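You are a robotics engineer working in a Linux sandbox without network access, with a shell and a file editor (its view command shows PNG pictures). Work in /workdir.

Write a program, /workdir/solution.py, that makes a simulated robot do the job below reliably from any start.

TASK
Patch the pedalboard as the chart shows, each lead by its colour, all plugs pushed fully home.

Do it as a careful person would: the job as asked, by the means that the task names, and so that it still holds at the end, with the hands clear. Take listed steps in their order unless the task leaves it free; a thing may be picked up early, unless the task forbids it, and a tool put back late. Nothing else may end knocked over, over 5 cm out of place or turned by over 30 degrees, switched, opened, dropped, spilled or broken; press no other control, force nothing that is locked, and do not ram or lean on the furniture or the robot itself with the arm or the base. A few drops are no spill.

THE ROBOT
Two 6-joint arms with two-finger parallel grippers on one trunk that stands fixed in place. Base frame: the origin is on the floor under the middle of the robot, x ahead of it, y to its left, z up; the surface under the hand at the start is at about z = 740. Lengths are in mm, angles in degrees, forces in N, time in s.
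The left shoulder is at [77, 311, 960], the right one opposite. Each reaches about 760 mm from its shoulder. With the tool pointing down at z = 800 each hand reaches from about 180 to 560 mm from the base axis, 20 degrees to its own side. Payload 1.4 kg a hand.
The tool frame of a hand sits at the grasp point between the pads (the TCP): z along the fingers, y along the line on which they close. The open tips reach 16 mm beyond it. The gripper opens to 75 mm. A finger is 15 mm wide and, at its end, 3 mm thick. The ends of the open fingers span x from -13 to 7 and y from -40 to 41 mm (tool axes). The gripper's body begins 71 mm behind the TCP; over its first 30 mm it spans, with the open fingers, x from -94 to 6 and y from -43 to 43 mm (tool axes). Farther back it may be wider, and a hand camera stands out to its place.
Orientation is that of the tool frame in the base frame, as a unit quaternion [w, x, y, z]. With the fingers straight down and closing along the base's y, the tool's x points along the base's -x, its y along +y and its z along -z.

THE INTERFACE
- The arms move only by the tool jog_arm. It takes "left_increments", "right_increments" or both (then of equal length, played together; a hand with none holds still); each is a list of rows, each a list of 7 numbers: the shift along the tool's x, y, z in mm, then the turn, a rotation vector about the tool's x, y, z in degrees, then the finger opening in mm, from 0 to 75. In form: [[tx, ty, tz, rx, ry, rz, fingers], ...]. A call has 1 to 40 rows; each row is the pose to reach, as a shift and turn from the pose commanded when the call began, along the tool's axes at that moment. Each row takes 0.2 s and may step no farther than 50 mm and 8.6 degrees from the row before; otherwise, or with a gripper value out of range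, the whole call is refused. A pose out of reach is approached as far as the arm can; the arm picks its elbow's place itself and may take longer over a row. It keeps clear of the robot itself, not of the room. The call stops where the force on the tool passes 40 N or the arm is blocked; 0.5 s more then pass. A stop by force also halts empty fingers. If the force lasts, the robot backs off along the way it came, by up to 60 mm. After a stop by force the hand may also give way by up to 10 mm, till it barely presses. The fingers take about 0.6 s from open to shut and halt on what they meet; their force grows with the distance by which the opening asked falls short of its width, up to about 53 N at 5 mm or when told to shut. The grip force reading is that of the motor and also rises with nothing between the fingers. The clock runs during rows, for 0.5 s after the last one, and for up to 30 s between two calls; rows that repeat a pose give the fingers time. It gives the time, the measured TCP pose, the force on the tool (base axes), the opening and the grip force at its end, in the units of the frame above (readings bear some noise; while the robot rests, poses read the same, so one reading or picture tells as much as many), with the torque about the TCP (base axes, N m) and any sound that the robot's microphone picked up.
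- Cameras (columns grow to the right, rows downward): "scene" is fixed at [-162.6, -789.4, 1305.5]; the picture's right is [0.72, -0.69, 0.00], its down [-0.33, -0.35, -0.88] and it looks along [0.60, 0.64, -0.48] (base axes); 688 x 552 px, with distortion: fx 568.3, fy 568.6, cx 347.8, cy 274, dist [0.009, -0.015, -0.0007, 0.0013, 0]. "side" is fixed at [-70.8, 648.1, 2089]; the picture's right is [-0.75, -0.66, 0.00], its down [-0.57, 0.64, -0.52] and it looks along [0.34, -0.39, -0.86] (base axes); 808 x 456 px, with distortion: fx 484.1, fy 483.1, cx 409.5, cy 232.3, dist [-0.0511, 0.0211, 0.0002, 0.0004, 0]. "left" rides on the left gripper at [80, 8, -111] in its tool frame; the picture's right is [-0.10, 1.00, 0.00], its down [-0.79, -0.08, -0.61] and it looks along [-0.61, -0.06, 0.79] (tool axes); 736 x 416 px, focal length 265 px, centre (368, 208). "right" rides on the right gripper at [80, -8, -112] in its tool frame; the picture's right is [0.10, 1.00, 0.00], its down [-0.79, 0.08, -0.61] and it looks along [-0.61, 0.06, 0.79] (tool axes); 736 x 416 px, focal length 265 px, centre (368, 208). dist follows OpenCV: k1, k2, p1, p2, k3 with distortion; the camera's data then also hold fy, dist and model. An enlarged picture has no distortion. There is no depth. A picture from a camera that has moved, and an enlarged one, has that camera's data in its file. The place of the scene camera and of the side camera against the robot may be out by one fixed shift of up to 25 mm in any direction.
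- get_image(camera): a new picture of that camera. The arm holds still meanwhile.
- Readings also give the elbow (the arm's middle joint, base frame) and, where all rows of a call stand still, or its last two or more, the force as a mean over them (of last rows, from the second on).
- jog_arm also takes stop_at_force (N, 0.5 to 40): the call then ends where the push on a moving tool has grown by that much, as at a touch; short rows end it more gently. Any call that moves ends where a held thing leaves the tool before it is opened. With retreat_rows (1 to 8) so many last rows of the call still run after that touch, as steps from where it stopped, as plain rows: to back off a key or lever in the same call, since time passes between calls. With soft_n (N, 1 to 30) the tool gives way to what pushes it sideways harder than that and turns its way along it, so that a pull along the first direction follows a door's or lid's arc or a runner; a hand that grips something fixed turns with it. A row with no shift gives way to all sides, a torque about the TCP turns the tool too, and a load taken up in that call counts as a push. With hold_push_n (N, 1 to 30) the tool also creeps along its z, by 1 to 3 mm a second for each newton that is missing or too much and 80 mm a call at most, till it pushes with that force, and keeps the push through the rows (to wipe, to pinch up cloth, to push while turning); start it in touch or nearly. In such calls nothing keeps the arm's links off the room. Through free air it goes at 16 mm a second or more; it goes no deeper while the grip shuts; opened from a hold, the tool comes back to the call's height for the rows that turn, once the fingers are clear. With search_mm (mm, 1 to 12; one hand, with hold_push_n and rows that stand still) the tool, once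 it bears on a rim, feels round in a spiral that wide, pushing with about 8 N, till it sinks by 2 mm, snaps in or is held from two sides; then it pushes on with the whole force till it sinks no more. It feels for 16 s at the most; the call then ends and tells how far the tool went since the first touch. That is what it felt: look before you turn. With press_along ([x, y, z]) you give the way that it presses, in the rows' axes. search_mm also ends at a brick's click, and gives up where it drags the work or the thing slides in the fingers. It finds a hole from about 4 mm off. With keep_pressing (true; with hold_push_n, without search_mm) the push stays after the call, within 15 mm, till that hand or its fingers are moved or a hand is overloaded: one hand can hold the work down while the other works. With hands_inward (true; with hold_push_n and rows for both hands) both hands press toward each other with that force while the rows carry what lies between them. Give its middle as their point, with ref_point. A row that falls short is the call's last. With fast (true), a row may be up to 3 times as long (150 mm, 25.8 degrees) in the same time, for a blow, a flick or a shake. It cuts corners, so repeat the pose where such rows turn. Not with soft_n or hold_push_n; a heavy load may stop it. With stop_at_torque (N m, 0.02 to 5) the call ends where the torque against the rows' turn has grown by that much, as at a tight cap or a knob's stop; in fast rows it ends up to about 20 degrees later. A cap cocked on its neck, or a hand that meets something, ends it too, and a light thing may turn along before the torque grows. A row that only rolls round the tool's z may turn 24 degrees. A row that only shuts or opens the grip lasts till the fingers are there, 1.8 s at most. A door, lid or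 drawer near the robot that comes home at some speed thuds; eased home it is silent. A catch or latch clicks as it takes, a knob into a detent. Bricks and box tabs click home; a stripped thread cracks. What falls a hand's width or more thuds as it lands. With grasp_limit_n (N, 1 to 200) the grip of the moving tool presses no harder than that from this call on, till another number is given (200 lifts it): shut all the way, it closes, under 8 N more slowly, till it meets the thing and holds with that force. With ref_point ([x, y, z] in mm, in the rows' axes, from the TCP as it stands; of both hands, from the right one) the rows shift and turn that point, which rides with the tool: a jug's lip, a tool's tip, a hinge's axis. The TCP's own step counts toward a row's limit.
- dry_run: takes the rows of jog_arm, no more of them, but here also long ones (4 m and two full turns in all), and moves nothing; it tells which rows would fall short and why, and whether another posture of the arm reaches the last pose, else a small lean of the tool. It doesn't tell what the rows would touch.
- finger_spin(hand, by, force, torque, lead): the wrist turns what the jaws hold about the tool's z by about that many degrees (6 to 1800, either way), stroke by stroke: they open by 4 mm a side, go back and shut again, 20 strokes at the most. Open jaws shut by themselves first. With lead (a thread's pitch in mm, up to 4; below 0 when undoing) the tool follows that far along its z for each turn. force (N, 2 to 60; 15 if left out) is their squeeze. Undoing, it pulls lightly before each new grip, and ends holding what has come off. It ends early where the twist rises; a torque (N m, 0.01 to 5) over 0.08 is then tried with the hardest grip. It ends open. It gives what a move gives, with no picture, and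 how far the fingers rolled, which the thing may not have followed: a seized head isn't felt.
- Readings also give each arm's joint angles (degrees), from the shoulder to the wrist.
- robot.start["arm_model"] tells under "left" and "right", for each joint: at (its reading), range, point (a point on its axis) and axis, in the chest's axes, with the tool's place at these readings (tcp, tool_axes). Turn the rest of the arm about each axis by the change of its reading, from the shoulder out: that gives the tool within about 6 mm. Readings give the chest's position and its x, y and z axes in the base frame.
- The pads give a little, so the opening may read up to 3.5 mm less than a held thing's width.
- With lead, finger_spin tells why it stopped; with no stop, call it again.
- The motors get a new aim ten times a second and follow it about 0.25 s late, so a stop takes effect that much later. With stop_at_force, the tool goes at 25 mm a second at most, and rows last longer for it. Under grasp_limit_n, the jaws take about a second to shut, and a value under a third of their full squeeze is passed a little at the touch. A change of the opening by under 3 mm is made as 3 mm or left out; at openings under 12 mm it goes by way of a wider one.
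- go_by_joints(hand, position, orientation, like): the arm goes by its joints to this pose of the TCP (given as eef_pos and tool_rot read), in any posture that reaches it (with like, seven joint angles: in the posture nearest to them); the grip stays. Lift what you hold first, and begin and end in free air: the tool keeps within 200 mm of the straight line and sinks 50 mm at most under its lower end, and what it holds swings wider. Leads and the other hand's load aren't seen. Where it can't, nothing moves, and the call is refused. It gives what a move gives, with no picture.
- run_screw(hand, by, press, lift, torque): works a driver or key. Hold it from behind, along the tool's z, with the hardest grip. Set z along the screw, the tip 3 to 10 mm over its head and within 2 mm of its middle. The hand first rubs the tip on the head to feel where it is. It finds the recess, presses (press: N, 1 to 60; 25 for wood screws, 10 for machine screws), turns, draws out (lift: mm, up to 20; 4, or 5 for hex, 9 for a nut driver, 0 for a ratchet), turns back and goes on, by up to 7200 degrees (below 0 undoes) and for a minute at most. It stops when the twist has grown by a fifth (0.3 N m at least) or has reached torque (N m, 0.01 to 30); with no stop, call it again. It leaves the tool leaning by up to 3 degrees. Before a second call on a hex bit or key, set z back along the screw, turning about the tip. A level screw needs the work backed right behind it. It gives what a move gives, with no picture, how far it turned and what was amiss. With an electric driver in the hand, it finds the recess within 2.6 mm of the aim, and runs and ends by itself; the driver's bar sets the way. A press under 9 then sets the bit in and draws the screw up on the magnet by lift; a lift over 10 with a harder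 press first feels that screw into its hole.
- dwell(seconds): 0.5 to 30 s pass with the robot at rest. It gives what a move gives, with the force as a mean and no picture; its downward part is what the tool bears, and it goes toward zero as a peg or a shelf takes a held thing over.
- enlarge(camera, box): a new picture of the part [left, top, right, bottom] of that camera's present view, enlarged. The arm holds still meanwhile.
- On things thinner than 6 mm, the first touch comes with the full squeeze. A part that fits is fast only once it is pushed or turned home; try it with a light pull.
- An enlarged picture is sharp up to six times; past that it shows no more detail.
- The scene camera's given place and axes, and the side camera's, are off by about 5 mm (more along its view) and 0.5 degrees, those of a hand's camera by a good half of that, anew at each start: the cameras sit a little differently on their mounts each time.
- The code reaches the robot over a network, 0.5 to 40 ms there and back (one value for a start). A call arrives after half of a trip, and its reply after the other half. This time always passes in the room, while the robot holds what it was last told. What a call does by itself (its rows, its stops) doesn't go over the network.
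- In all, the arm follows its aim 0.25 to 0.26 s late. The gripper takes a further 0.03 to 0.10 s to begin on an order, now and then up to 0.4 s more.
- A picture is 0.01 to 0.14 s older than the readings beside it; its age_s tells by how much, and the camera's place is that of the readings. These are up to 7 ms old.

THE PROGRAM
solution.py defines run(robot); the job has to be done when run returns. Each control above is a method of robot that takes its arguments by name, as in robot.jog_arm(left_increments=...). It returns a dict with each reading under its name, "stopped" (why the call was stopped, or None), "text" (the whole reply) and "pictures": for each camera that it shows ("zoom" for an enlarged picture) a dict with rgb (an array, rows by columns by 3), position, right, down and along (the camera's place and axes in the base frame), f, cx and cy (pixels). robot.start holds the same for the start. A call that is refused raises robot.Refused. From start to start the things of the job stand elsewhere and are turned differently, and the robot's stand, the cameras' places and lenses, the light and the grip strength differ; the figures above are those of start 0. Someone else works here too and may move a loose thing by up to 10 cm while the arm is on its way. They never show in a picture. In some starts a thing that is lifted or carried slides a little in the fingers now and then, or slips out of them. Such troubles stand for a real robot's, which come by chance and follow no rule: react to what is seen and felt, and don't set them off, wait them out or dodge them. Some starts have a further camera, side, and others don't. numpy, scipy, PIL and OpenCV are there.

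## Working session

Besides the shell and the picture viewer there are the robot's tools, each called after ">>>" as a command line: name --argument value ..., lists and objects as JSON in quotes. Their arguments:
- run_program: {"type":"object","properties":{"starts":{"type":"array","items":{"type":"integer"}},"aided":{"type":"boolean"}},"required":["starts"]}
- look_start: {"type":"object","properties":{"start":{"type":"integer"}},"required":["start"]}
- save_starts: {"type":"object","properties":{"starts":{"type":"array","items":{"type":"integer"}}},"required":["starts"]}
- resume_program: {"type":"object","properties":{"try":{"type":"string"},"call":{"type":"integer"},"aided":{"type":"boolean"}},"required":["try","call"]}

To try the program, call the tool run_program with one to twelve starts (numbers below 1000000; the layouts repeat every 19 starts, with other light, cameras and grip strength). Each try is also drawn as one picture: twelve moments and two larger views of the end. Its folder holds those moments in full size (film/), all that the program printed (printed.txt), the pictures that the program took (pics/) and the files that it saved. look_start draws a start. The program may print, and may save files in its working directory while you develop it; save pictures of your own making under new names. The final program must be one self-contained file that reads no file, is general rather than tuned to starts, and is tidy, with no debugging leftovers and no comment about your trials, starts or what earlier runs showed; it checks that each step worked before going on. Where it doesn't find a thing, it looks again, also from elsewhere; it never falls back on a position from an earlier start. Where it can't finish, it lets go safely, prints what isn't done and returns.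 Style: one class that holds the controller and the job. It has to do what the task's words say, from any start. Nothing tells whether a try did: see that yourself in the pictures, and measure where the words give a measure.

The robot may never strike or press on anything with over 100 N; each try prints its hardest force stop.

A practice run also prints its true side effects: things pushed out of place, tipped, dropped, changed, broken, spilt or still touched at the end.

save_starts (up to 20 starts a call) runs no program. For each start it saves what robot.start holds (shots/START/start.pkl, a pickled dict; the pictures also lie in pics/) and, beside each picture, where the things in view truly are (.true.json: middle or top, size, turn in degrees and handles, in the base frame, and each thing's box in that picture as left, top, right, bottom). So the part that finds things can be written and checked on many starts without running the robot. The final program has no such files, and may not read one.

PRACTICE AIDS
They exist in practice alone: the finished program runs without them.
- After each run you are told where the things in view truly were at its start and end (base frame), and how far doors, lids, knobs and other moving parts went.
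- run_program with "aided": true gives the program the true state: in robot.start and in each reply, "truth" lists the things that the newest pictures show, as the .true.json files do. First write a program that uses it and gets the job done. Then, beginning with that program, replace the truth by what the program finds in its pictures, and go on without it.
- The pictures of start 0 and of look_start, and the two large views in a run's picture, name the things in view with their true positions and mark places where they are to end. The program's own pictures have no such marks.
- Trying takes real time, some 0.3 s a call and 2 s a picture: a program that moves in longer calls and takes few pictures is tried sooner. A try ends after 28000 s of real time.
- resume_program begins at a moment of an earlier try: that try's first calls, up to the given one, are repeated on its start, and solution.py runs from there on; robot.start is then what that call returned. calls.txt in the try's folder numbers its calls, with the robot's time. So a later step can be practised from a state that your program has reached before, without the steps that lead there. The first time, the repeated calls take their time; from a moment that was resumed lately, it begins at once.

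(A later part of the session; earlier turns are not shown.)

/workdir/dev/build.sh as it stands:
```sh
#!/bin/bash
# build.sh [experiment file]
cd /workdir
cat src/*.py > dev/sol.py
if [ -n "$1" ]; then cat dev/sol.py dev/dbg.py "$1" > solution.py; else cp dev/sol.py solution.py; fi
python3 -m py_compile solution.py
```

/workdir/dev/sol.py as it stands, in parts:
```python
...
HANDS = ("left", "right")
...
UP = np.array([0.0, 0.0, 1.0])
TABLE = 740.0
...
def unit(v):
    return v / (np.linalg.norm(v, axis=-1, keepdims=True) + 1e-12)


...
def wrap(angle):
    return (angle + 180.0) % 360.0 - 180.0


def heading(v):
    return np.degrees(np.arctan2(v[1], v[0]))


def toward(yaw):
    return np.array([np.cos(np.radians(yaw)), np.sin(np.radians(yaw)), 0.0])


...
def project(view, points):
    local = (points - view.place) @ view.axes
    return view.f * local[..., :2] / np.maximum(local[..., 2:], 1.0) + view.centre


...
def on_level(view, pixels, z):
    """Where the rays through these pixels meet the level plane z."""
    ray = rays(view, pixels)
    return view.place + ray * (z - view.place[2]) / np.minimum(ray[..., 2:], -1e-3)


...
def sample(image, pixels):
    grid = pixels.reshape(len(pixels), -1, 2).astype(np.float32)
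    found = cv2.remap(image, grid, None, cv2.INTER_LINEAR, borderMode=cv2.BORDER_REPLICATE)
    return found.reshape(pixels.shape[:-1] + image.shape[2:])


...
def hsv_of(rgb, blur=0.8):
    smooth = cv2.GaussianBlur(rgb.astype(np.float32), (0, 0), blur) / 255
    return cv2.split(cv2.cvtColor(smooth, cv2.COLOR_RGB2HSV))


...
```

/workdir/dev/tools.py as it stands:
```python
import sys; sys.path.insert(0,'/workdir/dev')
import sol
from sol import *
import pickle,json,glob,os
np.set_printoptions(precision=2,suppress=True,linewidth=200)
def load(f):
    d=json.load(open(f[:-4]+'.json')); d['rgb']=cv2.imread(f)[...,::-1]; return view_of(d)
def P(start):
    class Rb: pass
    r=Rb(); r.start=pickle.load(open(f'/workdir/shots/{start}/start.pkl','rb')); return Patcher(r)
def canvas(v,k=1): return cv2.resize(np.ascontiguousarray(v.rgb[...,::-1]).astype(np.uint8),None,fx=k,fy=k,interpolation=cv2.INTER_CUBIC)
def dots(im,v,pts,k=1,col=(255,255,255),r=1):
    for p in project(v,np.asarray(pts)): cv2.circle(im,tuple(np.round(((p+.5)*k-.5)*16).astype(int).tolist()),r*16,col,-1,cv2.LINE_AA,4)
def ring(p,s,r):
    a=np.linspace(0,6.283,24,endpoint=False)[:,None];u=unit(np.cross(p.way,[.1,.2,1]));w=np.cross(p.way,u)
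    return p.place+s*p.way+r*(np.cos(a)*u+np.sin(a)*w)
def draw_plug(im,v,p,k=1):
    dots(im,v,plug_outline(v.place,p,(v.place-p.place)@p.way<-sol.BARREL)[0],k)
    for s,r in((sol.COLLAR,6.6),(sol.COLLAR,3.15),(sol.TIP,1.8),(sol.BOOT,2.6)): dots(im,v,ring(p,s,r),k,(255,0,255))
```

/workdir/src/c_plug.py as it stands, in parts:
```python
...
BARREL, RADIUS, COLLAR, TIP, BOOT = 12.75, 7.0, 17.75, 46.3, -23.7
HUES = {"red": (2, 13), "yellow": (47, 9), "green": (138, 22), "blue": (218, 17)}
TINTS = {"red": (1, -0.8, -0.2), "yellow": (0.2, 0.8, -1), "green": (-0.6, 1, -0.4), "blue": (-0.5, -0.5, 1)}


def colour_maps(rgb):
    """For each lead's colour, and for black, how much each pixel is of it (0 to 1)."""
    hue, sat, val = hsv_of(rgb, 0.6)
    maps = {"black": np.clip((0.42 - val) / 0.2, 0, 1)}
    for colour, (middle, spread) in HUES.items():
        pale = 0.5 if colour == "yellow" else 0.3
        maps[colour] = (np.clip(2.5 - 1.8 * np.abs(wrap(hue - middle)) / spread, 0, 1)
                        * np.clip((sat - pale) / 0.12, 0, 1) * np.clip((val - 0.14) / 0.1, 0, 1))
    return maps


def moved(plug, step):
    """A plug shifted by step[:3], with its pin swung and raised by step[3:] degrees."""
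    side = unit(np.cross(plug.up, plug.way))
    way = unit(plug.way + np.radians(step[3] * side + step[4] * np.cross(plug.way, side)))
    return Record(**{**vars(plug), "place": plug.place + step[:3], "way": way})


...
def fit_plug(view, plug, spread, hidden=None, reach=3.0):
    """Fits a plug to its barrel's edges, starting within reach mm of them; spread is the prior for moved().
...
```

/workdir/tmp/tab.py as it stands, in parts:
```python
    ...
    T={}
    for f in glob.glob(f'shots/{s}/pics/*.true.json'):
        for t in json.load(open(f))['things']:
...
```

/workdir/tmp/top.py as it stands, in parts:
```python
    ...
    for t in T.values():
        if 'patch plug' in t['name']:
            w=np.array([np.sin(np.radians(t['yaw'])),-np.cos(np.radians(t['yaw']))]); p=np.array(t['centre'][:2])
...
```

View /workdir/tmp/a.jpg

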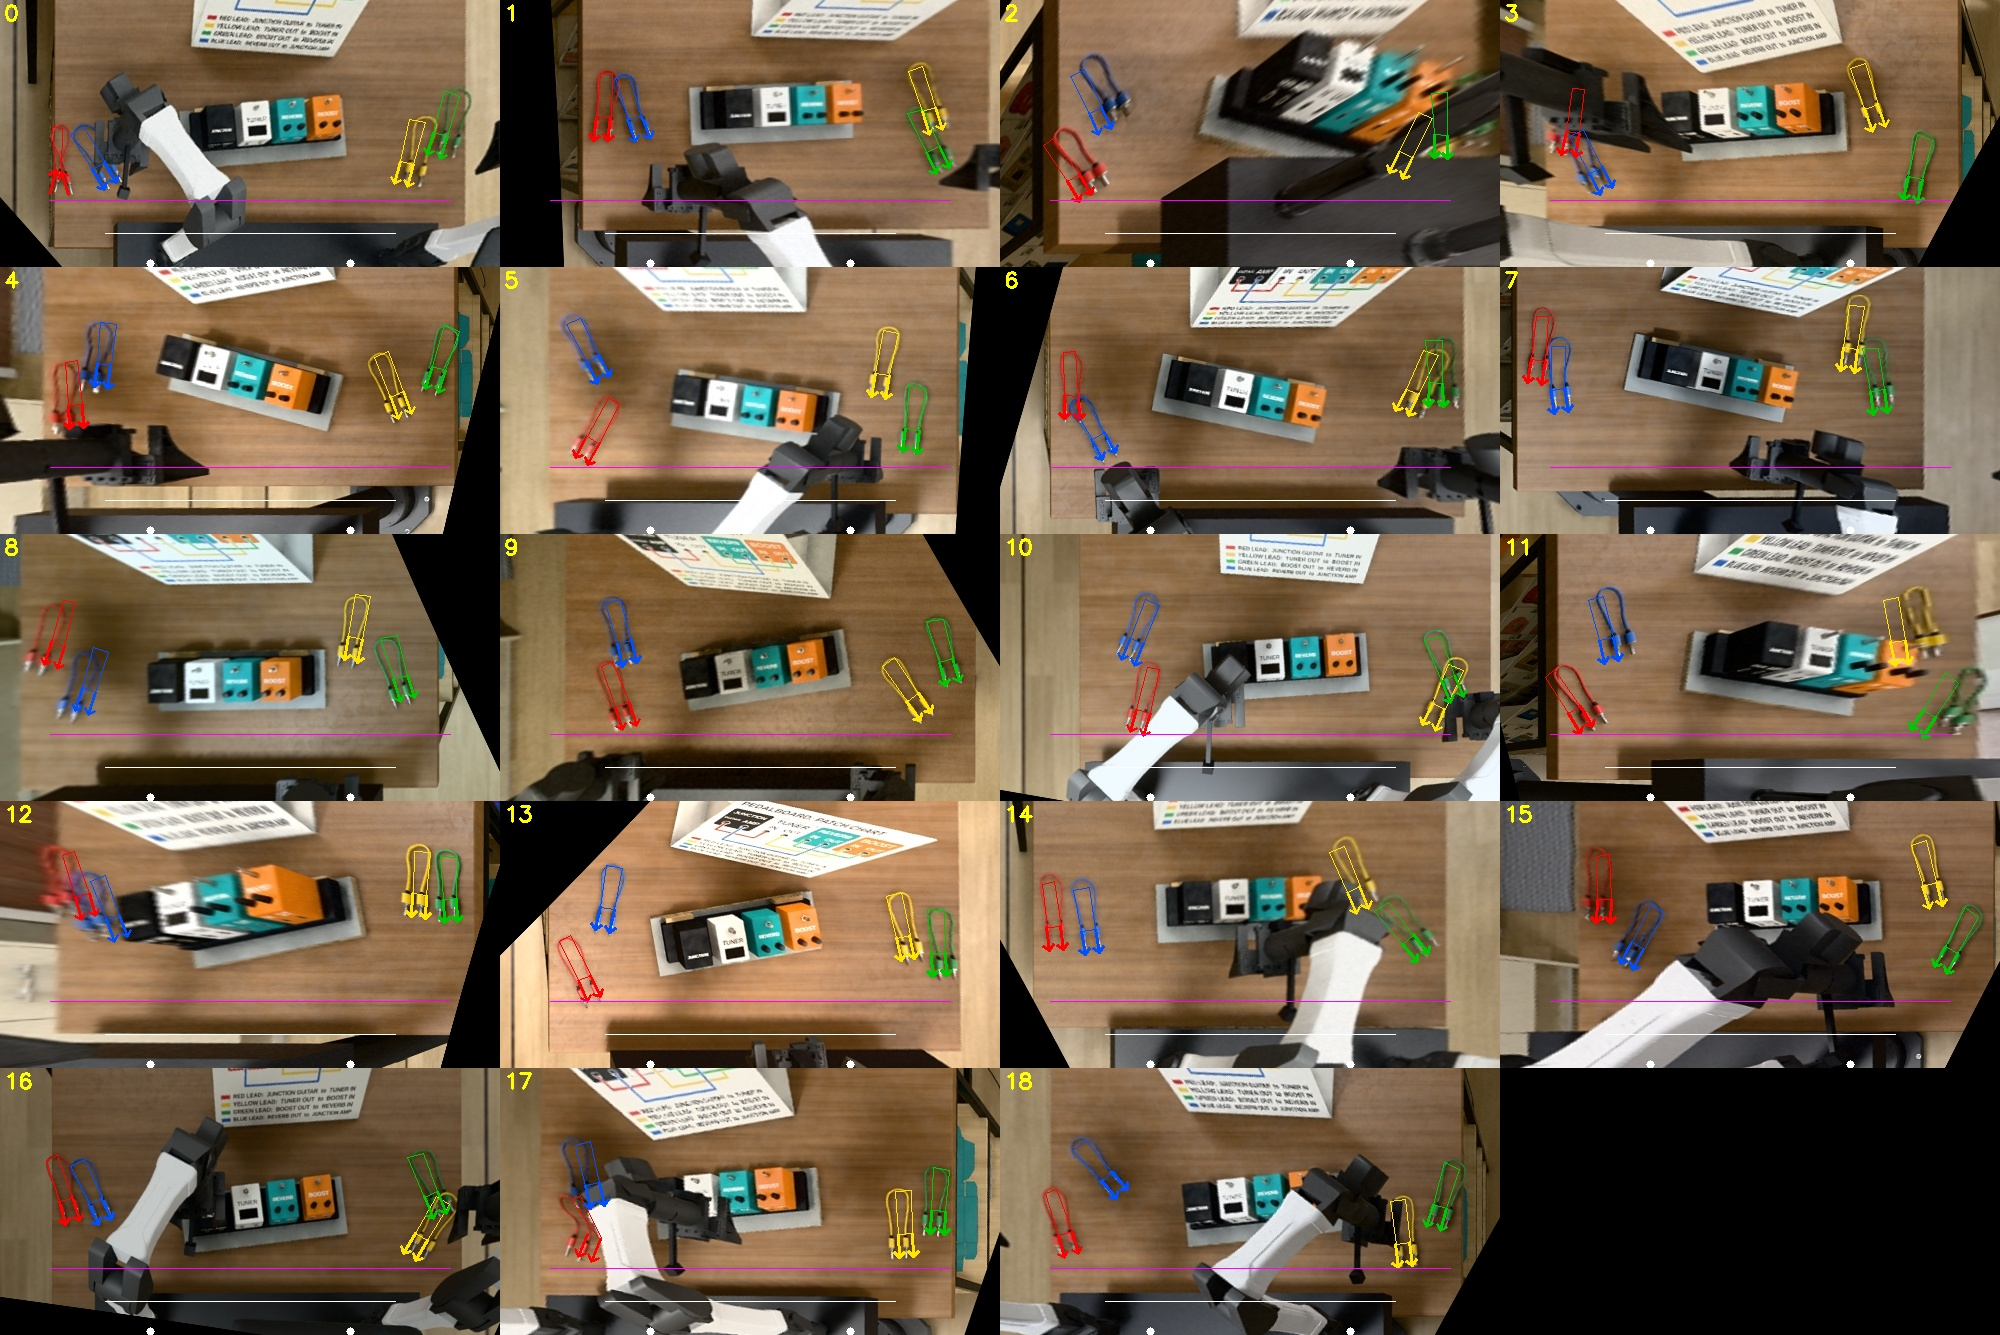

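```bash
cd /workdir && cat >> src/c_plug.py <<'E'


# Where to probe a plug: along, aside, toward the eye, and the weights of the lead's colour and of black there.
PROBES = np.array([(s, t, np.sqrt(49 - t * t), 0.04, 0) for s in (-10.5, -5, 0, 5, 10.5) for t in (-5, 0, 5)]
                  + [(s, t, 0, -0.04, 0) for s in (-9, 0, 9) for t in (-10, 10)]
                  + [(15.8, t, 6, -0.06, 0) for t in (-3, 0, 3)] + [(s, 0, 3, -0.04, -0.02) for s in (27, 33, 39)]
                  + [(-15.5, t, 0, -0.02, 0) for t in (-8.5, 8.5)]
                  + [(s, 0, 3, -0.03, 0.07) for s in (-18.5, -21)] + [(s, 0, 1, 0.08, 0) for s in (-28, -32)])


def best_plug(view, maps, colour, place, ways):
    """The best-matching plug that lies near a place along one of these ways."""
    ways = ways[:, None, None]
    sight = view.place - place
    near = unit(sight - ways * (ways @ sight)[..., None])
    shifts = np.array([(s, t) for s in (-7, -3.5, 0, 3.5, 7) for t in (-1.5, 0, 1.5)])[None, :, None]
    places = place + shifts[..., :1] * ways + shifts[..., 1:] * np.cross(ways, near)
    at = project(view, places + PROBES[:, :1] * ways + PROBES[:, 1:2] * np.cross(ways, near) + PROBES[:, 2:3] * near)
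    score = sample(maps[colour], at) @ PROBES[:, 3] + sample(maps["black"], at) @ PROBES[:, 4]
    way, shift = np.unravel_index(score.argmax(), score.shape)
    return Record(colour=colour, place=places[way, shift, 0], way=ways[way, 0, 0], up=UP, score=score.max())


def find_plugs(view, maps, colour, level=TABLE + RADIUS, slopes=(0,)):
    """The plugs of a colour in a view, if they lie near that level; the clearest first."""
    depth = cv2.distanceTransform((cv2.GaussianBlur(maps[colour], (0, 0), 0.7) > 0.5).astype(np.uint8), cv2.DIST_L2, 5)
    peaks = np.argwhere((depth >= 2) & (depth >= cv2.dilate(depth, np.ones((5, 5), np.uint8))))[:, ::-1]
    thick = depth[peaks[:, 1], peaks[:, 0]]
    places = on_level(view, peaks, level)
    thick = thick * ((places - view.place) @ view.axes[:, 2]) / view.f
    ways = np.array([unit(toward(yaw) + UP * np.tan(np.radians(slope))) for yaw in range(0, 360, 8) for slope in slopes])
    plugs, tried = [], []
    for n in np.argsort(np.abs(thick - RADIUS)):
        if 4 < thick[n] < 13 and len(tried) < 14 and all(np.linalg.norm(places[n] - other) > 7 for other in tried):
            tried.append(places[n])
            plugs.append(best_plug(view, maps, colour, places[n], ways))
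    plugs.sort(key=lambda plug: -plug.score)
    return [plug for n, plug in enumerate(plugs)
            if plug.score > 0.45 and all(np.linalg.norm(plug.place - other.place) > 13.5 for other in plugs[:n])]
E
dev/build.sh; cat > tmp/a.py <<'E'
import sys,time; sys.path.insert(0,'dev')
from tools import *
ims=[]; t0=time.time()
for s in range(19):
  for h in HANDS:
    f=f'shots/{s}/pics/000_{h}.png'; v=load(f); T=[t for t in json.load(open(f[:-4]+'.true.json'))['things'] if 'patch plug' in t['name']]
    maps=colour_maps(v.rgb); im=canvas(v); o=[]
    for c in HUES:
        for p in find_plugs(v,maps,c):
            if np.linalg.norm(p.place-v.place)>600: continue
            q=fit_plug(v,p,[5,5,2,8,3],reach=2.5)
            dots(im,v,q.place+np.linspace(0,46,12)[:,None]*q.way)
            cv2.putText(im,f'{c[0]}{p.score:.2f}/{q.share:.1f}',tuple(project(v,q.place).astype(int).tolist()),0,.4,(255,255,255))
            tt=sorted([t for t in T if c in t['name']],key=lambda t:np.linalg.norm(t['centre']-q.place))
            o.append(f"{c[0]} {p.score:.2f} {q.share:.2f} "+(f"{wrap(heading(q.way)-tt[0]['yaw']+90):.0f}" if tt and np.linalg.norm(tt[0]['centre']-q.place)<70 else 'FALSE'))
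    print(s,h,len(T),' | '.join(o))
    if h=='left' or 1: ims.append(im[:330])
print(time.time()-t0)
sel=[ims[i] for i in (0,1,2,3,4,6,12,15,21,25,30,33)]
cv2.imwrite('tmp/a.jpg',np.vstack([np.hstack(sel[i:i+3]) for i in range(0,12,3)]))
E
python3 tmp/a.py
```

```text
0 left 8 r 0.77 0.85 153 | r 0.57 0.00 FALSE | r 0.54 0.33 FALSE | r 0.50 0.00 15 | r 0.47 0.00 FALSE | b 0.85 0.62 5 | b 0.84 0.68 5
0 right 8 y 0.49 0.00 FALSE
1 left 8 r 0.52 0.38 FALSE | b 0.84 0.88 2 | b 0.79 0.88 1
1 right 8 y 0.74 0.75 1 | y 0.71 0.75 2 | y 0.52 0.00 170 | g 0.75 0.56 3 | g 0.66 0.58 1
2 left 8 r 0.86 0.60 3 | r 0.82 0.67 3 | b 0.80 0.90 3 | b 0.75 0.83 3
2 right 8 g 0.75 0.85 6
3 left 8 r 0.71 0.82 3 | b 0.89 0.65 3 | b 0.85 0.75 3
3 right 8 y 0.52 0.00 105 | g 0.90 0.72 2 | g 0.86 0.72 3
4 left 8 r 0.83 0.77 3 | r 0.79 0.67 3 | r 0.48 0.00 -166 | b 0.75 0.88 3 | b 0.73 0.82 2
4 right 8 g 0.67 0.67 3 | g 0.59 0.72 -1
5 left 8 r 0.74 0.58 2 | r 0.74 0.57 1 | b 0.63 0.83 1 | b 0.51 0.35 163
5 right 8 g 0.89 0.92 3 | g 0.89 0.82 2
6 left 8 r 0.56 0.00 179 | r 0.48 0.00 FALSE | b 0.88 0.92 -1 | b 0.87 0.87 1
6 right 8 y 0.50 0.00 FALSE | y 0.46 0.00 FALSE | g 0.86 0.63 1
7 left 8 b 0.52 0.00 155
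7 right 8 y 0.52 0.80 -5 | y 0.50 0.20 FALSE | g 0.84 0.85 2 | g 0.82 0.83 2
8 left 8 r 0.50 0.00 45 | b 0.85 0.57 -2 | b 0.84 0.60 -3
8 right 8 y 0.46 0.00 158 | g 0.80 0.70 3 | g 0.79 0.65 3
9 left 8 r 0.52 0.00 -166 | b 0.72 0.65 -3 | b 0.67 0.57 2
9 right 8 y 0.49 0.00 FALSE | y 0.46 0.23 FALSE | y 0.45 0.00 FALSE | g 0.66 0.85 2
10 left 8 r 0.89 0.42 -3 | r 0.85 0.47 -4 | b 0.84 0.62 -6
10 right 8 y 0.51 0.50 -3 | y 0.46 0.52 -10 | g 0.56 0.55 177
11 left 8 r 0.58 0.00 77 | r 0.45 0.00 -155 | b 0.69 0.40 7 | b 0.68 0.33 8
11 right 8 g 0.84 0.92 -1 | g 0.80 0.90 0
12 left 8 b 0.78 0.75 -5 | b 0.72 0.77 -4
12 right 8 y 0.66 0.65 -5 | y 0.60 0.65 -4
13 left 8 r 0.49 0.00 FALSE | b 0.86 0.48 -9 | b 0.82 0.68 -10
13 right 8 y 0.62 0.82 -0 | g 0.68 0.82 -2 | g 0.64 0.88 -3
14 left 8 b 0.87 0.75 -4 | b 0.82 0.75 -3
14 right 8 g 0.78 0.88 1 | g 0.71 0.88 3
15 left 8 r 0.50 0.00 FALSE | r 0.47 0.27 FALSE | r 0.45 0.00 FALSE | b 0.89 0.78 0 | b 0.86 0.90 -0
15 right 8 y 0.50 0.58 -5 | y 0.50 0.57 -4 | y 0.46 0.20 164 | g 0.71 0.87 -6
16 left 8 b 0.82 0.78 -2 | b 0.72 0.77 -2
16 right 8 y 0.60 0.00 179 | y 0.59 0.00 FALSE | y 0.54 0.00 FALSE | y 0.45 0.00 FALSE
17 left 8 r 0.77 0.55 3 | r 0.76 0.57 2 | r 0.48 0.00 -173 | r 0.45 0.00 -173 | b 0.84 0.55 -2 | b 0.77 0.62 3
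17 right 8 y 0.80 0.37 9 | y 0.77 0.00 1 | y 0.48 0.00 FALSE | y 0.48 0.00 FALSE | g 0.82 0.77 9 | g 0.78 0.70 7
18 left 8 r 0.88 0.92 4 | r 0.83 0.95 3
18 right 8 g 0.67 0.68 4
5.292452812194824
```

View /workdir/tmp/a.jpg

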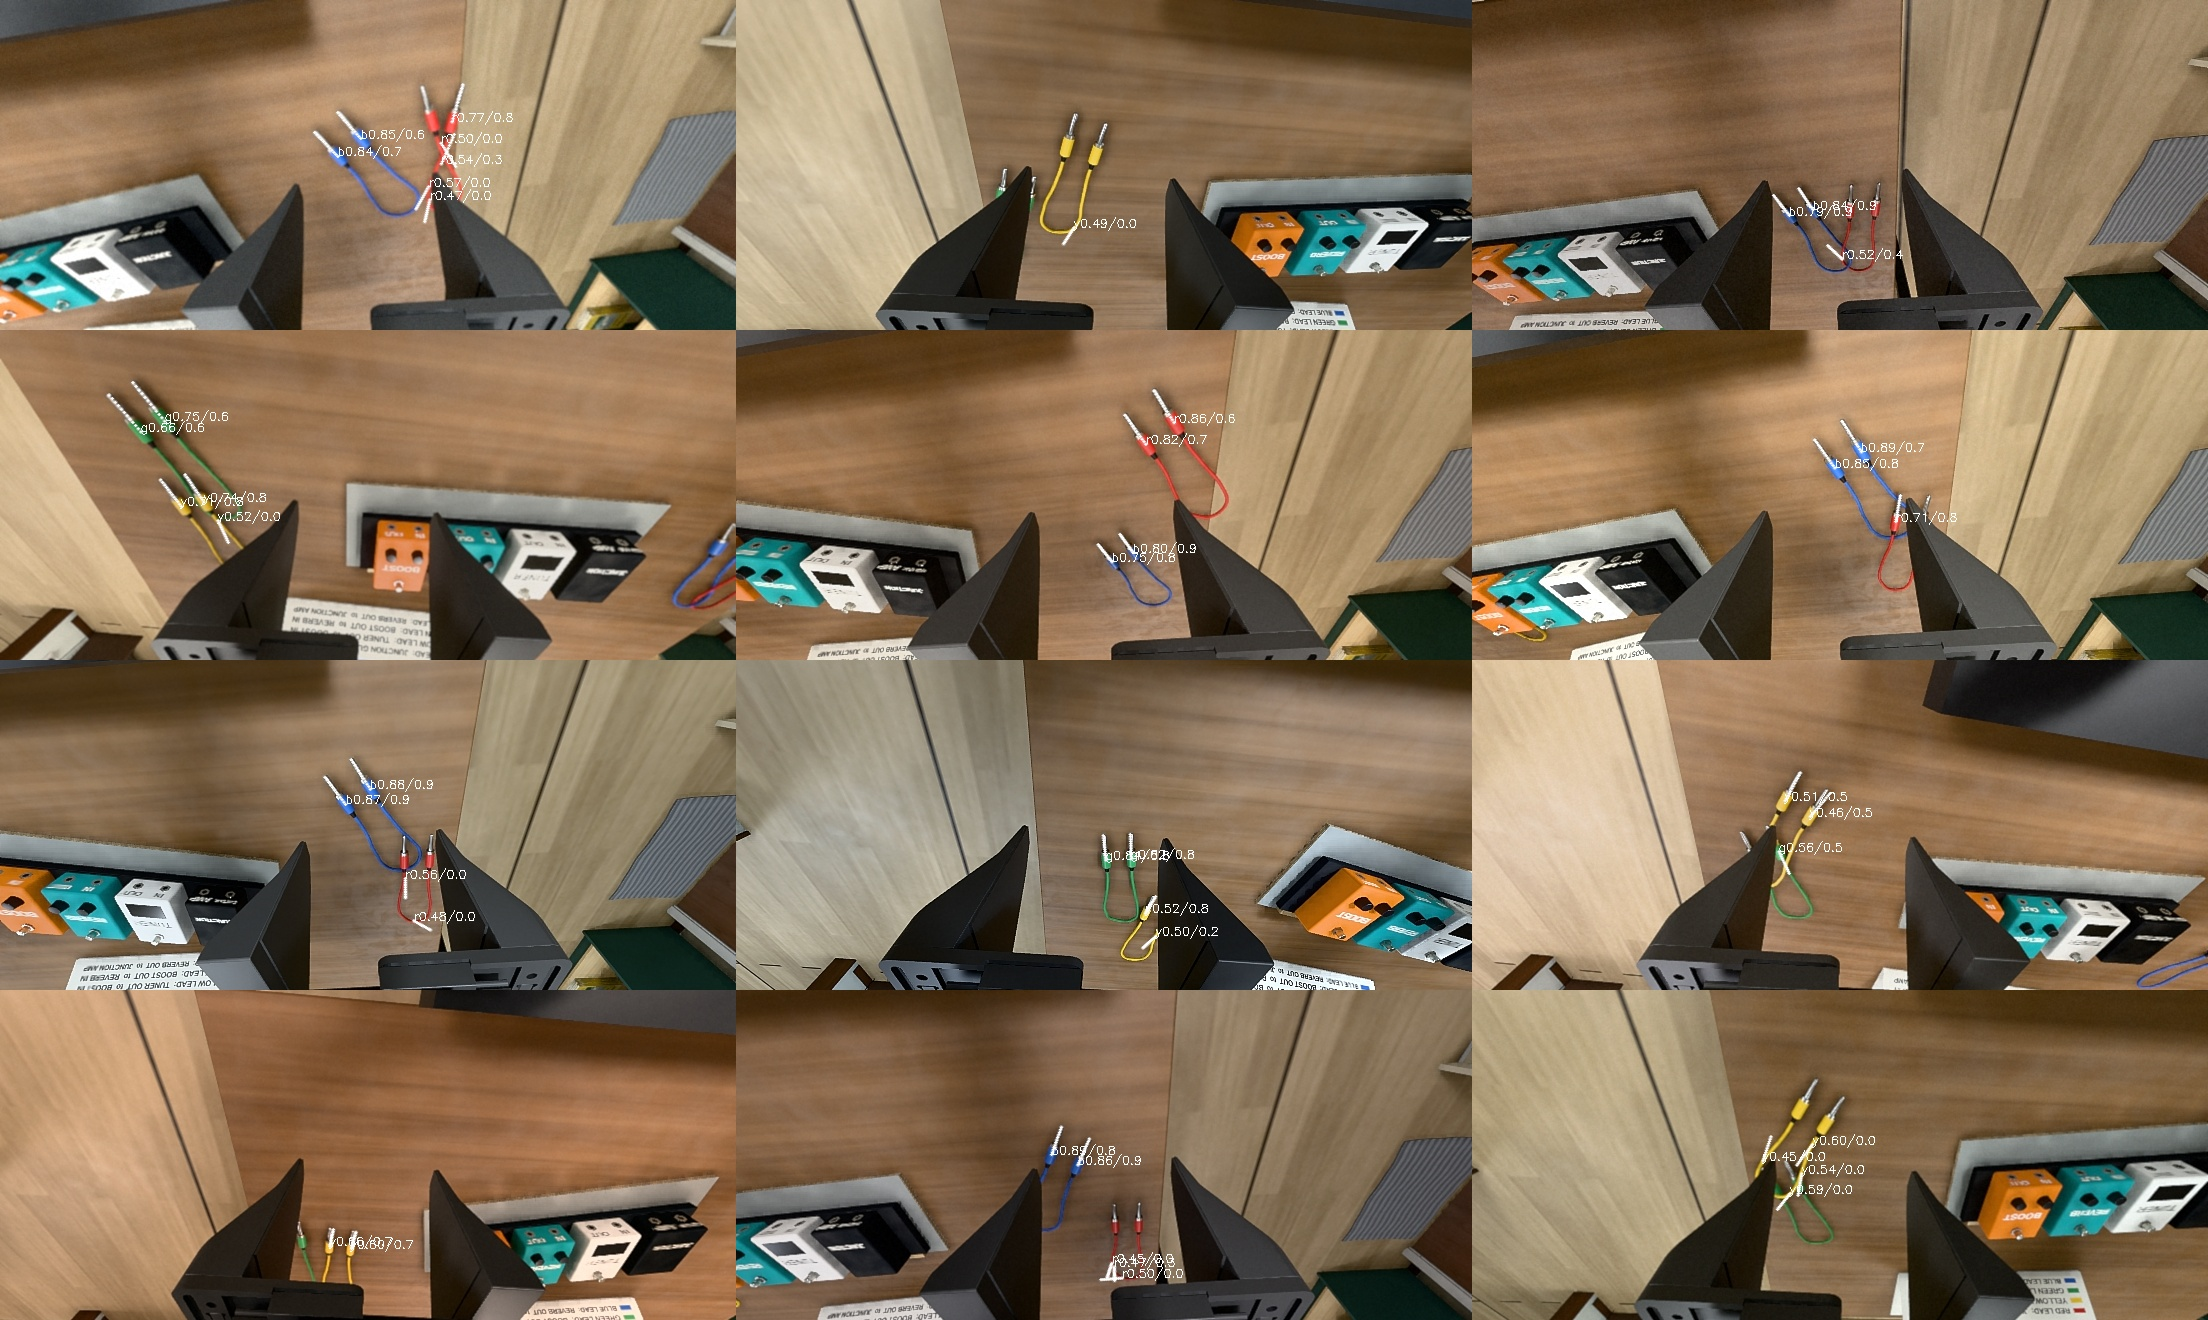

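```bash
cd /workdir && cat > tmp/a.py <<'E'
import sys,time; sys.path.insert(0,'dev')
from tools import *
for s in range(19):
  for h in HANDS:
    f=f'shots/{s}/pics/000_{h}.png'; v=load(f)
    hue,sat,val=hsv_of(v.rgb,.6); reg=np.zeros(hue.shape,bool); reg[20:260,120:620]=1
    w=reg&(hue>15)&(hue<35)&(sat>.4)&(sat<.75)
    o=f'{s:2d} {h[0]} wood h{np.percentile(hue[w],1):.0f}/{np.median(hue[w]):.0f} s{np.median(sat[w]):.2f} v{np.median(val[w]):.2f}'
    for c,m in dict(red=(np.abs(wrap(hue))<9)&(sat>.5),yel=(hue>39)&(hue<60)&(sat>.55),gre=(hue>100)&(hue<160)&(sat>.4)&(val>.3),blu=(hue>200)&(hue<240)&(sat>.4)&(val>.3),ora=(hue>15)&(hue<38)&(sat>.8)&(val>.5),tea=(hue>165)&(hue<195)&(sat>.5)).items():
        m=cv2.erode((m&reg).astype(np.uint8),np.ones((5,5),np.uint8))>0
        if m.sum()>8: o+=f' |{c} h{np.median(wrap(hue[m]-90)+90):.0f} s{np.median(sat[m]):.2f} v{np.median(val[m]):.2f}'
    print(o)
E
python3 tmp/a.py
```

```text
 0 l wood h23/30 s0.44 v0.56 |red h2 s0.64 v1.00 |blu h217 s0.69 v0.95
 0 r wood h29/31 s0.44 v0.50 |yel h48 s0.68 v0.94 |ora h31 s0.95 v0.75 |tea h182 s0.89 v0.46
 1 l wood h25/28 s0.46 v0.50 |red h2 s0.60 v0.76 |blu h218 s0.66 v0.58
 1 r wood h21/28 s0.45 v0.61 |yel h45 s0.83 v0.81 |gre h133 s0.54 v0.55 |ora h30 s0.96 v0.77 |tea h179 s0.79 v0.63
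 2 l wood h24/29 s0.48 v0.56 |red h3 s0.64 v0.91 |blu h219 s0.60 v0.63
 2 r wood h22/28 s0.47 v0.70 |yel h45 s0.78 v0.99 |ora h30 s0.95 v0.89 |tea h179 s0.71 v0.78
 3 l wood h28/30 s0.47 v0.63 |red h3 s0.66 v0.96 |blu h217 s0.66 v0.99
 3 r wood h29/31 s0.47 v0.83 |yel h53 s0.75 v1.00 |ora h33 s0.90 v1.00 |tea h179 s0.69 v0.99
 4 l wood h27/31 s0.50 v0.48 |red h3 s0.73 v0.83 |blu h218 s0.64 v0.57
 4 r wood h22/28 s0.50 v0.55 |yel h46 s0.87 v0.84 |gre h137 s0.61 v0.48 |ora h29 s0.91 v0.86 |tea h181 s0.76 v0.68
 5 l wood h23/28 s0.46 v0.69 |red h3 s0.56 v1.00
 5 r wood h21/33 s0.44 v0.51 |gre h144 s0.57 v0.77 |ora h33 s0.97 v0.69 |tea h183 s0.78 v0.77
 6 l wood h30/32 s0.45 v0.44 |red h1 s0.62 v0.83 |blu h217 s0.74 v0.89
 6 r wood h21/30 s0.43 v0.46 |yel h49 s0.75 v0.76 |ora h31 s0.95 v0.70 |tea h186 s0.85 v0.64
 7 l wood h24/28 s0.44 v0.61 |yel h48 s0.87 v0.92 |blu h218 s0.72 v0.96 |ora h31 s0.94 v0.89 |tea h181 s0.90 v0.36
 7 r wood h26/31 s0.43 v0.44 |yel h44 s0.64 v0.11 |gre h148 s0.64 v0.70 |ora h32 s0.98 v0.63
 8 l wood h27/30 s0.47 v0.63 |blu h217 s0.72 v0.99
 8 r wood h27/33 s0.47 v0.57 |yel h50 s0.67 v0.97 |gre h139 s0.63 v0.70 |ora h32 s0.98 v0.73 |tea h180 s0.84 v0.72
 9 l wood h26/32 s0.50 v0.66 |red h4 s0.72 v1.00 |yel h46 s0.69 v0.86 |blu h214 s0.79 v0.85 |ora h31 s0.98 v0.74 |tea h176 s0.91 v0.54
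 9 r wood h31/33 s0.57 v0.52 |yel h47 s0.79 v0.96 |gre h135 s0.69 v0.60 |ora h31 s0.98 v0.81 |tea h177 s0.89 v0.52
10 l wood h21/30 s0.45 v0.62 |red h2 s0.55 v0.84 |blu h219 s0.61 v0.84 |ora h31 s0.98 v0.63 |tea h180 s0.75 v0.69
10 r wood h27/29 s0.46 v0.59 |yel h46 s0.77 v0.89 |gre h134 s0.59 v0.62 |ora h31 s0.97 v0.77 |tea h180 s0.90 v0.52
11 l wood h24/29 s0.43 v0.71 |blu h217 s0.58 v0.99 |ora h32 s0.98 v0.63 |tea h182 s0.80 v0.80
11 r wood h23/28 s0.46 v0.62 |red h3 s0.67 v0.12 |yel h45 s0.83 v0.91 |ora h30 s0.95 v0.87 |tea h180 s0.77 v0.73
12 l wood h24/31 s0.43 v0.58 |red h2 s0.73 v0.75 |blu h219 s0.63 v0.82 |ora h32 s0.98 v0.60 |tea h182 s0.85 v0.64
12 r wood h24/26 s0.55 v0.57 |tea h176 s0.87 v0.46
13 l wood h21/28 s0.45 v0.72 |blu h218 s0.64 v0.92 |ora h31 s0.98 v0.64 |tea h180 s0.81 v0.59
13 r wood h23/26 s0.50 v0.61 |yel h40 s0.61 v0.98 |gre h132 s0.48 v0.66 |ora h28 s0.98 v0.80
14 l wood h25/30 s0.43 v0.62 |yel h43 s0.65 v0.08 |blu h218 s0.64 v0.81 |ora h31 s0.94 v0.78 |tea h179 s0.87 v0.45
14 r wood h23/30 s0.43 v0.58 |gre h139 s0.54 v0.73 |ora h30 s0.99 v0.59 |tea h181 s0.84 v0.47
15 l wood h20/27 s0.47 v0.44 |red h1 s0.61 v0.67 |blu h218 s0.74 v0.64
15 r wood h27/29 s0.47 v0.48 |gre h140 s0.56 v0.64 |tea h181 s0.89 v0.43
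16 l wood h26/30 s0.46 v0.63 |blu h217 s0.67 v0.97 |ora h31 s0.98 v0.67 |tea h181 s0.82 v0.70
16 r wood h27/32 s0.49 v0.47 |yel h48 s0.75 v0.89 |ora h31 s0.92 v0.78 |tea h181 s0.87 v0.41
17 l wood h22/30 s0.47 v0.67 |red h3 s0.55 v1.00 |blu h213 s0.84 v0.62
17 r wood h24/30 s0.44 v0.72 |yel h48 s0.85 v0.94 |tea h181 s0.77 v0.91
18 l wood h28/33 s0.49 v0.41 |red h1 s0.64 v0.91 |blu h217 s0.77 v0.55
18 r wood h25/29 s0.51 v0.50 |yel h46 s0.79 v0.92 |gre h136 s0.51 v0.61 |ora h30 s0.99 v0.68 |tea h181 s0.77 v0.71
```

```bash
cd /workdir && python3 - <<'E'
s=open('src/c_plug.py').read()
a=s.index('def colour_maps'); b=s.index('def moved')
s=s[:a]+'''def ramp(values, low, high):
    return np.clip((values - low) / (high - low), 0, 1)


def colour_maps(rgb):
    """For each lead's colour, and for black, how much each pixel is of it (0 to 1)."""
    hue, sat, val = hsv_of(rgb, 0.6)
    wood = hue[(hue > 20) & (hue < 37) & (sat > 0.38) & (sat < 0.7)]
    wood = np.median(wood) if len(wood) > 500 else 30
    vivid = ramp(sat, 0.2, 0.34) * ramp(sat * val, 0.1, 0.18)
    return {"red": vivid * ramp(np.abs(wrap(hue - 1)), 12, 7),
            "yellow": ramp(sat, 0.3, 0.44) * ramp(sat * val, 0.24, 0.38) * ramp(hue - wood, 7, 12) * ramp(hue, 70, 62),
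            "green": vivid * ramp(np.abs(hue - 134), 32, 22),
            "blue": vivid * ramp(np.abs(hue - 220), 22, 14),
            "black": ramp(val, 0.45, 0.22)}


'''+s[b:]
s=s.replace('HUES = {"red": (2, 13), "yellow": (47, 9), "green": (138, 22), "blue": (218, 17)}\n','')
s=s.replace('''    depth = cv2.distanceTransform((cv2.GaussianBlur(maps[colour], (0, 0), 0.7) > 0.5).astype(np.uint8), cv2.DIST_L2, 5)
''','''    mask = cv2.morphologyEx((maps[colour] > 0.5).astype(np.uint8), cv2.MORPH_CLOSE, np.ones((3, 3), np.uint8))
    depth = cv2.distanceTransform(mask, cv2.DIST_L2, 5)
''')
open('src/c_plug.py','w').write(s)
E
dev/build.sh; cat > tmp/a.py <<'E'
import sys,time; sys.path.insert(0,'dev')
from tools import *
ims=[]; t0=time.time()
for s in range(19):
  oo=[]
  for h in HANDS:
    f=f'shots/{s}/pics/000_{h}.png'; v=load(f); T=[t for t in json.load(open(f[:-4]+'.true.json'))['things'] if 'patch plug' in t['name']]
    maps=colour_maps(v.rgb); im=canvas(v); o=[]
    m=np.dstack([maps['blue'],np.maximum(maps['green'],maps['yellow']),np.maximum(maps['red'],maps['yellow'])])
    im=(im*.3+m*178).astype(np.uint8)
    for c in TINTS:
        for p in find_plugs(v,maps,c):
            if np.linalg.norm(p.place-v.place)>600: continue
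            q=fit_plug(v,p,[5,5,2,8,3],reach=2.5)
            dots(im,v,q.place+np.linspace(20,46,6)[:,None]*q.way)
            tt=sorted([t for t in T if c in t['name']],key=lambda t:np.linalg.norm(t['centre']-q.place))
            o.append(f"{c[0]}{p.score:.2f}/{q.share:.1f}"+("" if tt and np.linalg.norm(tt[0]['centre']-q.place)<70 and abs(wrap(heading(q.way)-tt[0]['yaw']+90))<15 else 'X'))
    oo.append(' '.join(o))
    ims.append(im[:300,100:640])
  print(s,' || '.join(oo))
print(time.time()-t0)
sel=[ims[i] for i in (0,1,2,3,10,12,13,15,21,25,27,30,31,33,35,7)]
cv2.imwrite('tmp/a.jpg',np.vstack([np.hstack(sel[i:i+4]) for i in range(0,16,4)]))
E
python3 tmp/a.py
```

```text
0 r0.78/0.9X b0.88/0.6 b0.84/0.5 || 
1 r0.78/0.9 b0.83/0.9 b0.79/0.9 || y0.88/0.7 y0.84/0.7 g0.84/0.5 g0.81/0.7
2 r0.89/0.7 b0.83/0.9 b0.72/0.8 || y0.48/0.0X g0.85/0.8
3 r0.62/0.8 b0.90/0.6 b0.89/0.7 || y0.53/0.0X g0.90/0.7 g0.87/0.7
4 r0.78/0.8 r0.77/0.8 b0.68/0.8 b0.66/0.8 || y0.89/0.9 y0.89/0.9 y0.47/0.0X g0.72/0.7 g0.67/0.6
5 r0.78/0.6 r0.54/0.6X b0.70/0.8 b0.59/0.8 || y0.74/0.6 y0.70/0.6 y0.47/0.3X g0.90/0.8
6  || y0.50/0.0X y0.49/0.0X g0.88/0.6
7  || y0.81/0.9 y0.46/0.2X
8 b0.87/0.7 b0.84/0.7 || y0.48/0.0X g0.85/0.7 g0.85/0.7
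9 r0.83/0.6 r0.82/0.6 b0.72/0.6 b0.68/0.6 || y0.90/0.8 y0.88/0.8 g0.79/0.9
10 r0.90/0.5 r0.89/0.4 b0.88/0.7 b0.45/0.0X || y0.87/0.5 y0.83/0.5 y0.47/0.0X y0.47/0.0X g0.64/0.6X
11 r0.74/0.0 r0.59/0.0X b0.70/0.3 b0.70/0.6 || y0.89/0.8 y0.88/0.8 y0.54/0.0X g0.89/0.9 g0.87/0.9
12 r0.72/0.7 || g0.51/0.8
13 r0.82/0.4 r0.79/0.5 b0.87/0.7 b0.84/0.6 || y0.77/0.7 y0.76/0.8 g0.76/0.9 g0.76/0.8
14 r0.80/0.8 b0.88/0.8 b0.85/0.8 || y0.67/0.6 y0.64/0.6 g0.88/0.9 g0.84/0.9
15 r0.70/0.9 b0.85/0.9 b0.83/0.8 || y0.64/0.6 y0.59/0.6 g0.80/0.9
16 r0.77/0.9 r0.74/0.8 b0.72/0.8 || y0.89/0.8 y0.54/0.0X y0.53/0.0X y0.48/0.2X
17 r0.76/0.5 r0.75/0.5 b0.81/0.6 b0.79/0.6 || y0.89/0.5 y0.49/0.0X y0.47/0.0X y0.46/0.0X g0.87/0.8 g0.84/0.7
18 r0.86/0.9 b0.81/0.8 || y0.76/0.8 g0.74/0.7 g0.47/0.4
5.102824449539185
```

View /workdir/tmp/a.jpg

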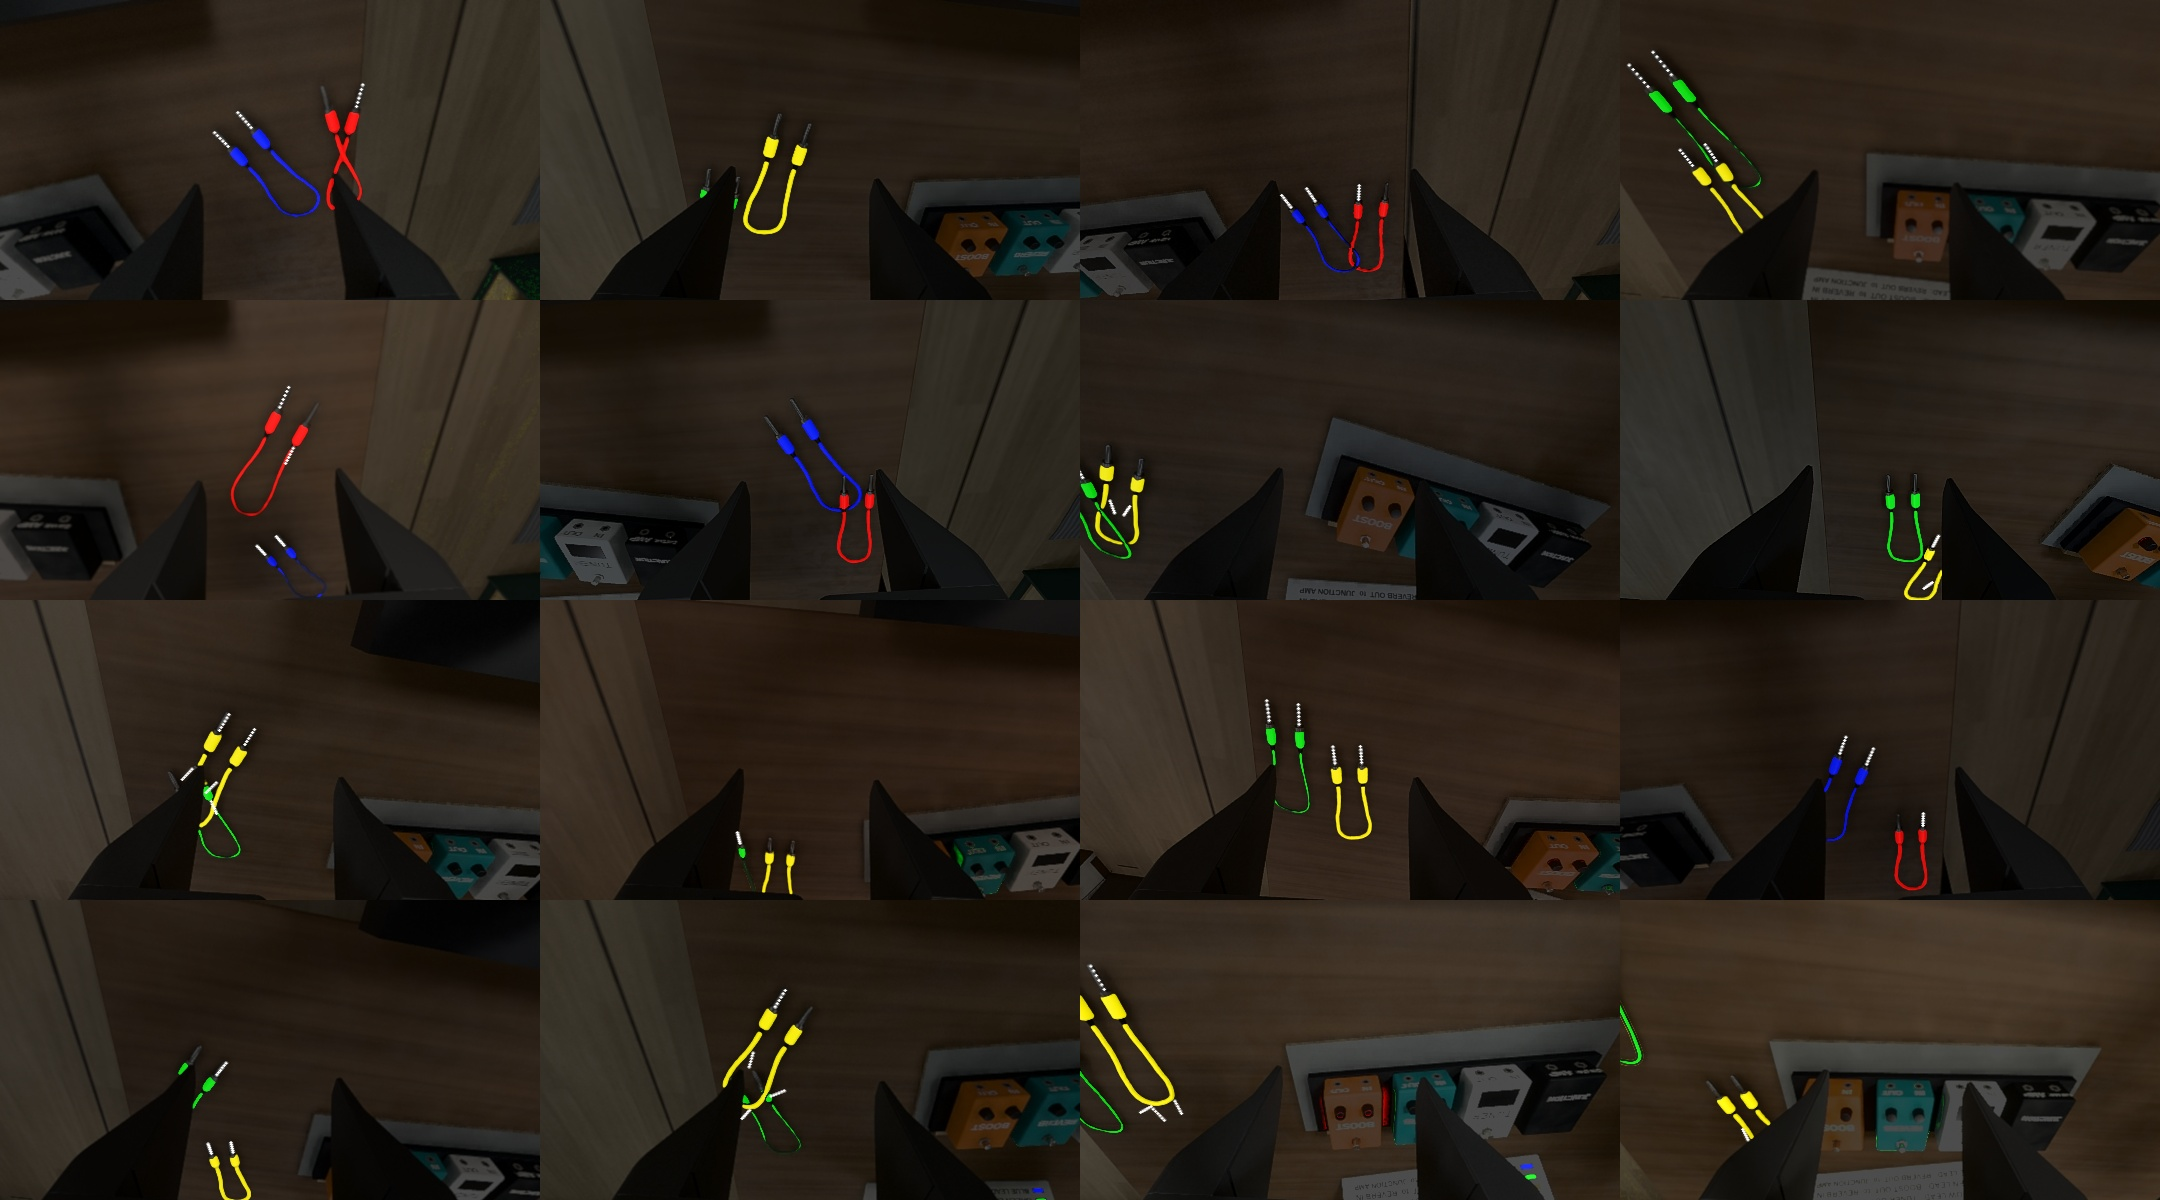

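```bash
cd /workdir && python3 - <<'E'
s=open('src/c_plug.py').read()
s=s.replace('''    for n in np.argsort(np.abs(thick - RADIUS)):
        if 4 < thick[n] < 13 and len(tried) < 14 and all(np.linalg.norm(places[n] - other) > 7 for other in tried):
''','''    likely = np.flatnonzero((thick > 4.2) & (thick < 13) & (np.linalg.norm(places - view.place, axis=1) < 520))
    for n in likely[np.argsort(np.abs(thick[likely] - 8))]:
        if len(tried) < 30 and all(np.linalg.norm(places[n] - other) > 5 for other in tried):
''')
open('src/c_plug.py','w').write(s)
E
dev/build.sh; python3 tmp/a.py
```

```text
0 r0.81/0.8X r0.79/0.7X r0.50/0.0X r0.49/0.2X b0.84/0.7 b0.84/0.5 || y0.88/0.5 y0.81/0.5 y0.57/0.0X y0.56/0.0X
1 r0.78/0.9 r0.74/0.8 b0.83/0.9 b0.81/0.9 || y0.89/0.7 y0.88/0.8 g0.87/0.6 g0.81/0.7
2 r0.85/0.6 r0.84/0.7 b0.83/0.9 b0.76/0.8 || y0.81/0.7 y0.80/0.6 y0.48/0.0X
3 r0.78/0.8 b0.89/0.7 b0.89/0.7 || y0.79/0.7 y0.78/0.7 y0.50/0.0X g0.90/0.7 g0.90/0.5
4 r0.78/0.8 r0.76/0.8 b0.67/0.8 b0.66/0.8 || y0.90/0.8 y0.89/0.9 y0.54/0.0X y0.52/0.0X
5 r0.79/0.5 r0.75/0.6 b0.57/0.8 || y0.74/0.6 y0.70/0.6 y0.46/0.0X g0.90/0.9 g0.90/0.8
6 r0.77/0.8 r0.74/0.8 b0.90/0.8 b0.89/0.9 || 
7  || g0.88/0.8 g0.86/0.8
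8 b0.86/0.7 b0.83/0.6 || g0.85/0.7 g0.85/0.7
9 r0.83/0.6 r0.82/0.6 || y0.90/0.8 y0.89/0.8 g0.79/0.9
10 r0.90/0.5 r0.90/0.5 || y0.88/0.4 y0.87/0.5 y0.49/0.0X g0.62/0.6X
11 r0.74/0.0 || g0.89/0.9 g0.87/0.9
12 b0.75/0.8 || 
13 r0.81/0.4 || y0.80/0.7 y0.79/0.8 g0.77/0.9 g0.76/0.9
14 b0.88/0.8 || g0.89/0.9 g0.87/0.9
15 r0.74/0.9 r0.72/0.8 b0.85/0.8 b0.82/0.8 || g0.80/0.9
16 b0.84/0.8 b0.72/0.8 || y0.89/0.8 y0.87/0.8 y0.54/0.0X y0.53/0.0X y0.48/0.0X y0.48/0.2X
17 r0.80/0.6 r0.78/0.5 b0.80/0.6 b0.79/0.6 || y0.90/0.5 y0.89/0.4 y0.46/0.0X y0.46/0.0X
18 r0.89/0.9 r0.85/1.0 b0.87/0.9 b0.84/0.9 || y0.89/0.8 y0.84/0.8 y0.55/0.0X y0.48/0.0X y0.47/0.0X g0.74/0.7 g0.47/0.4
3.421971082687378
```

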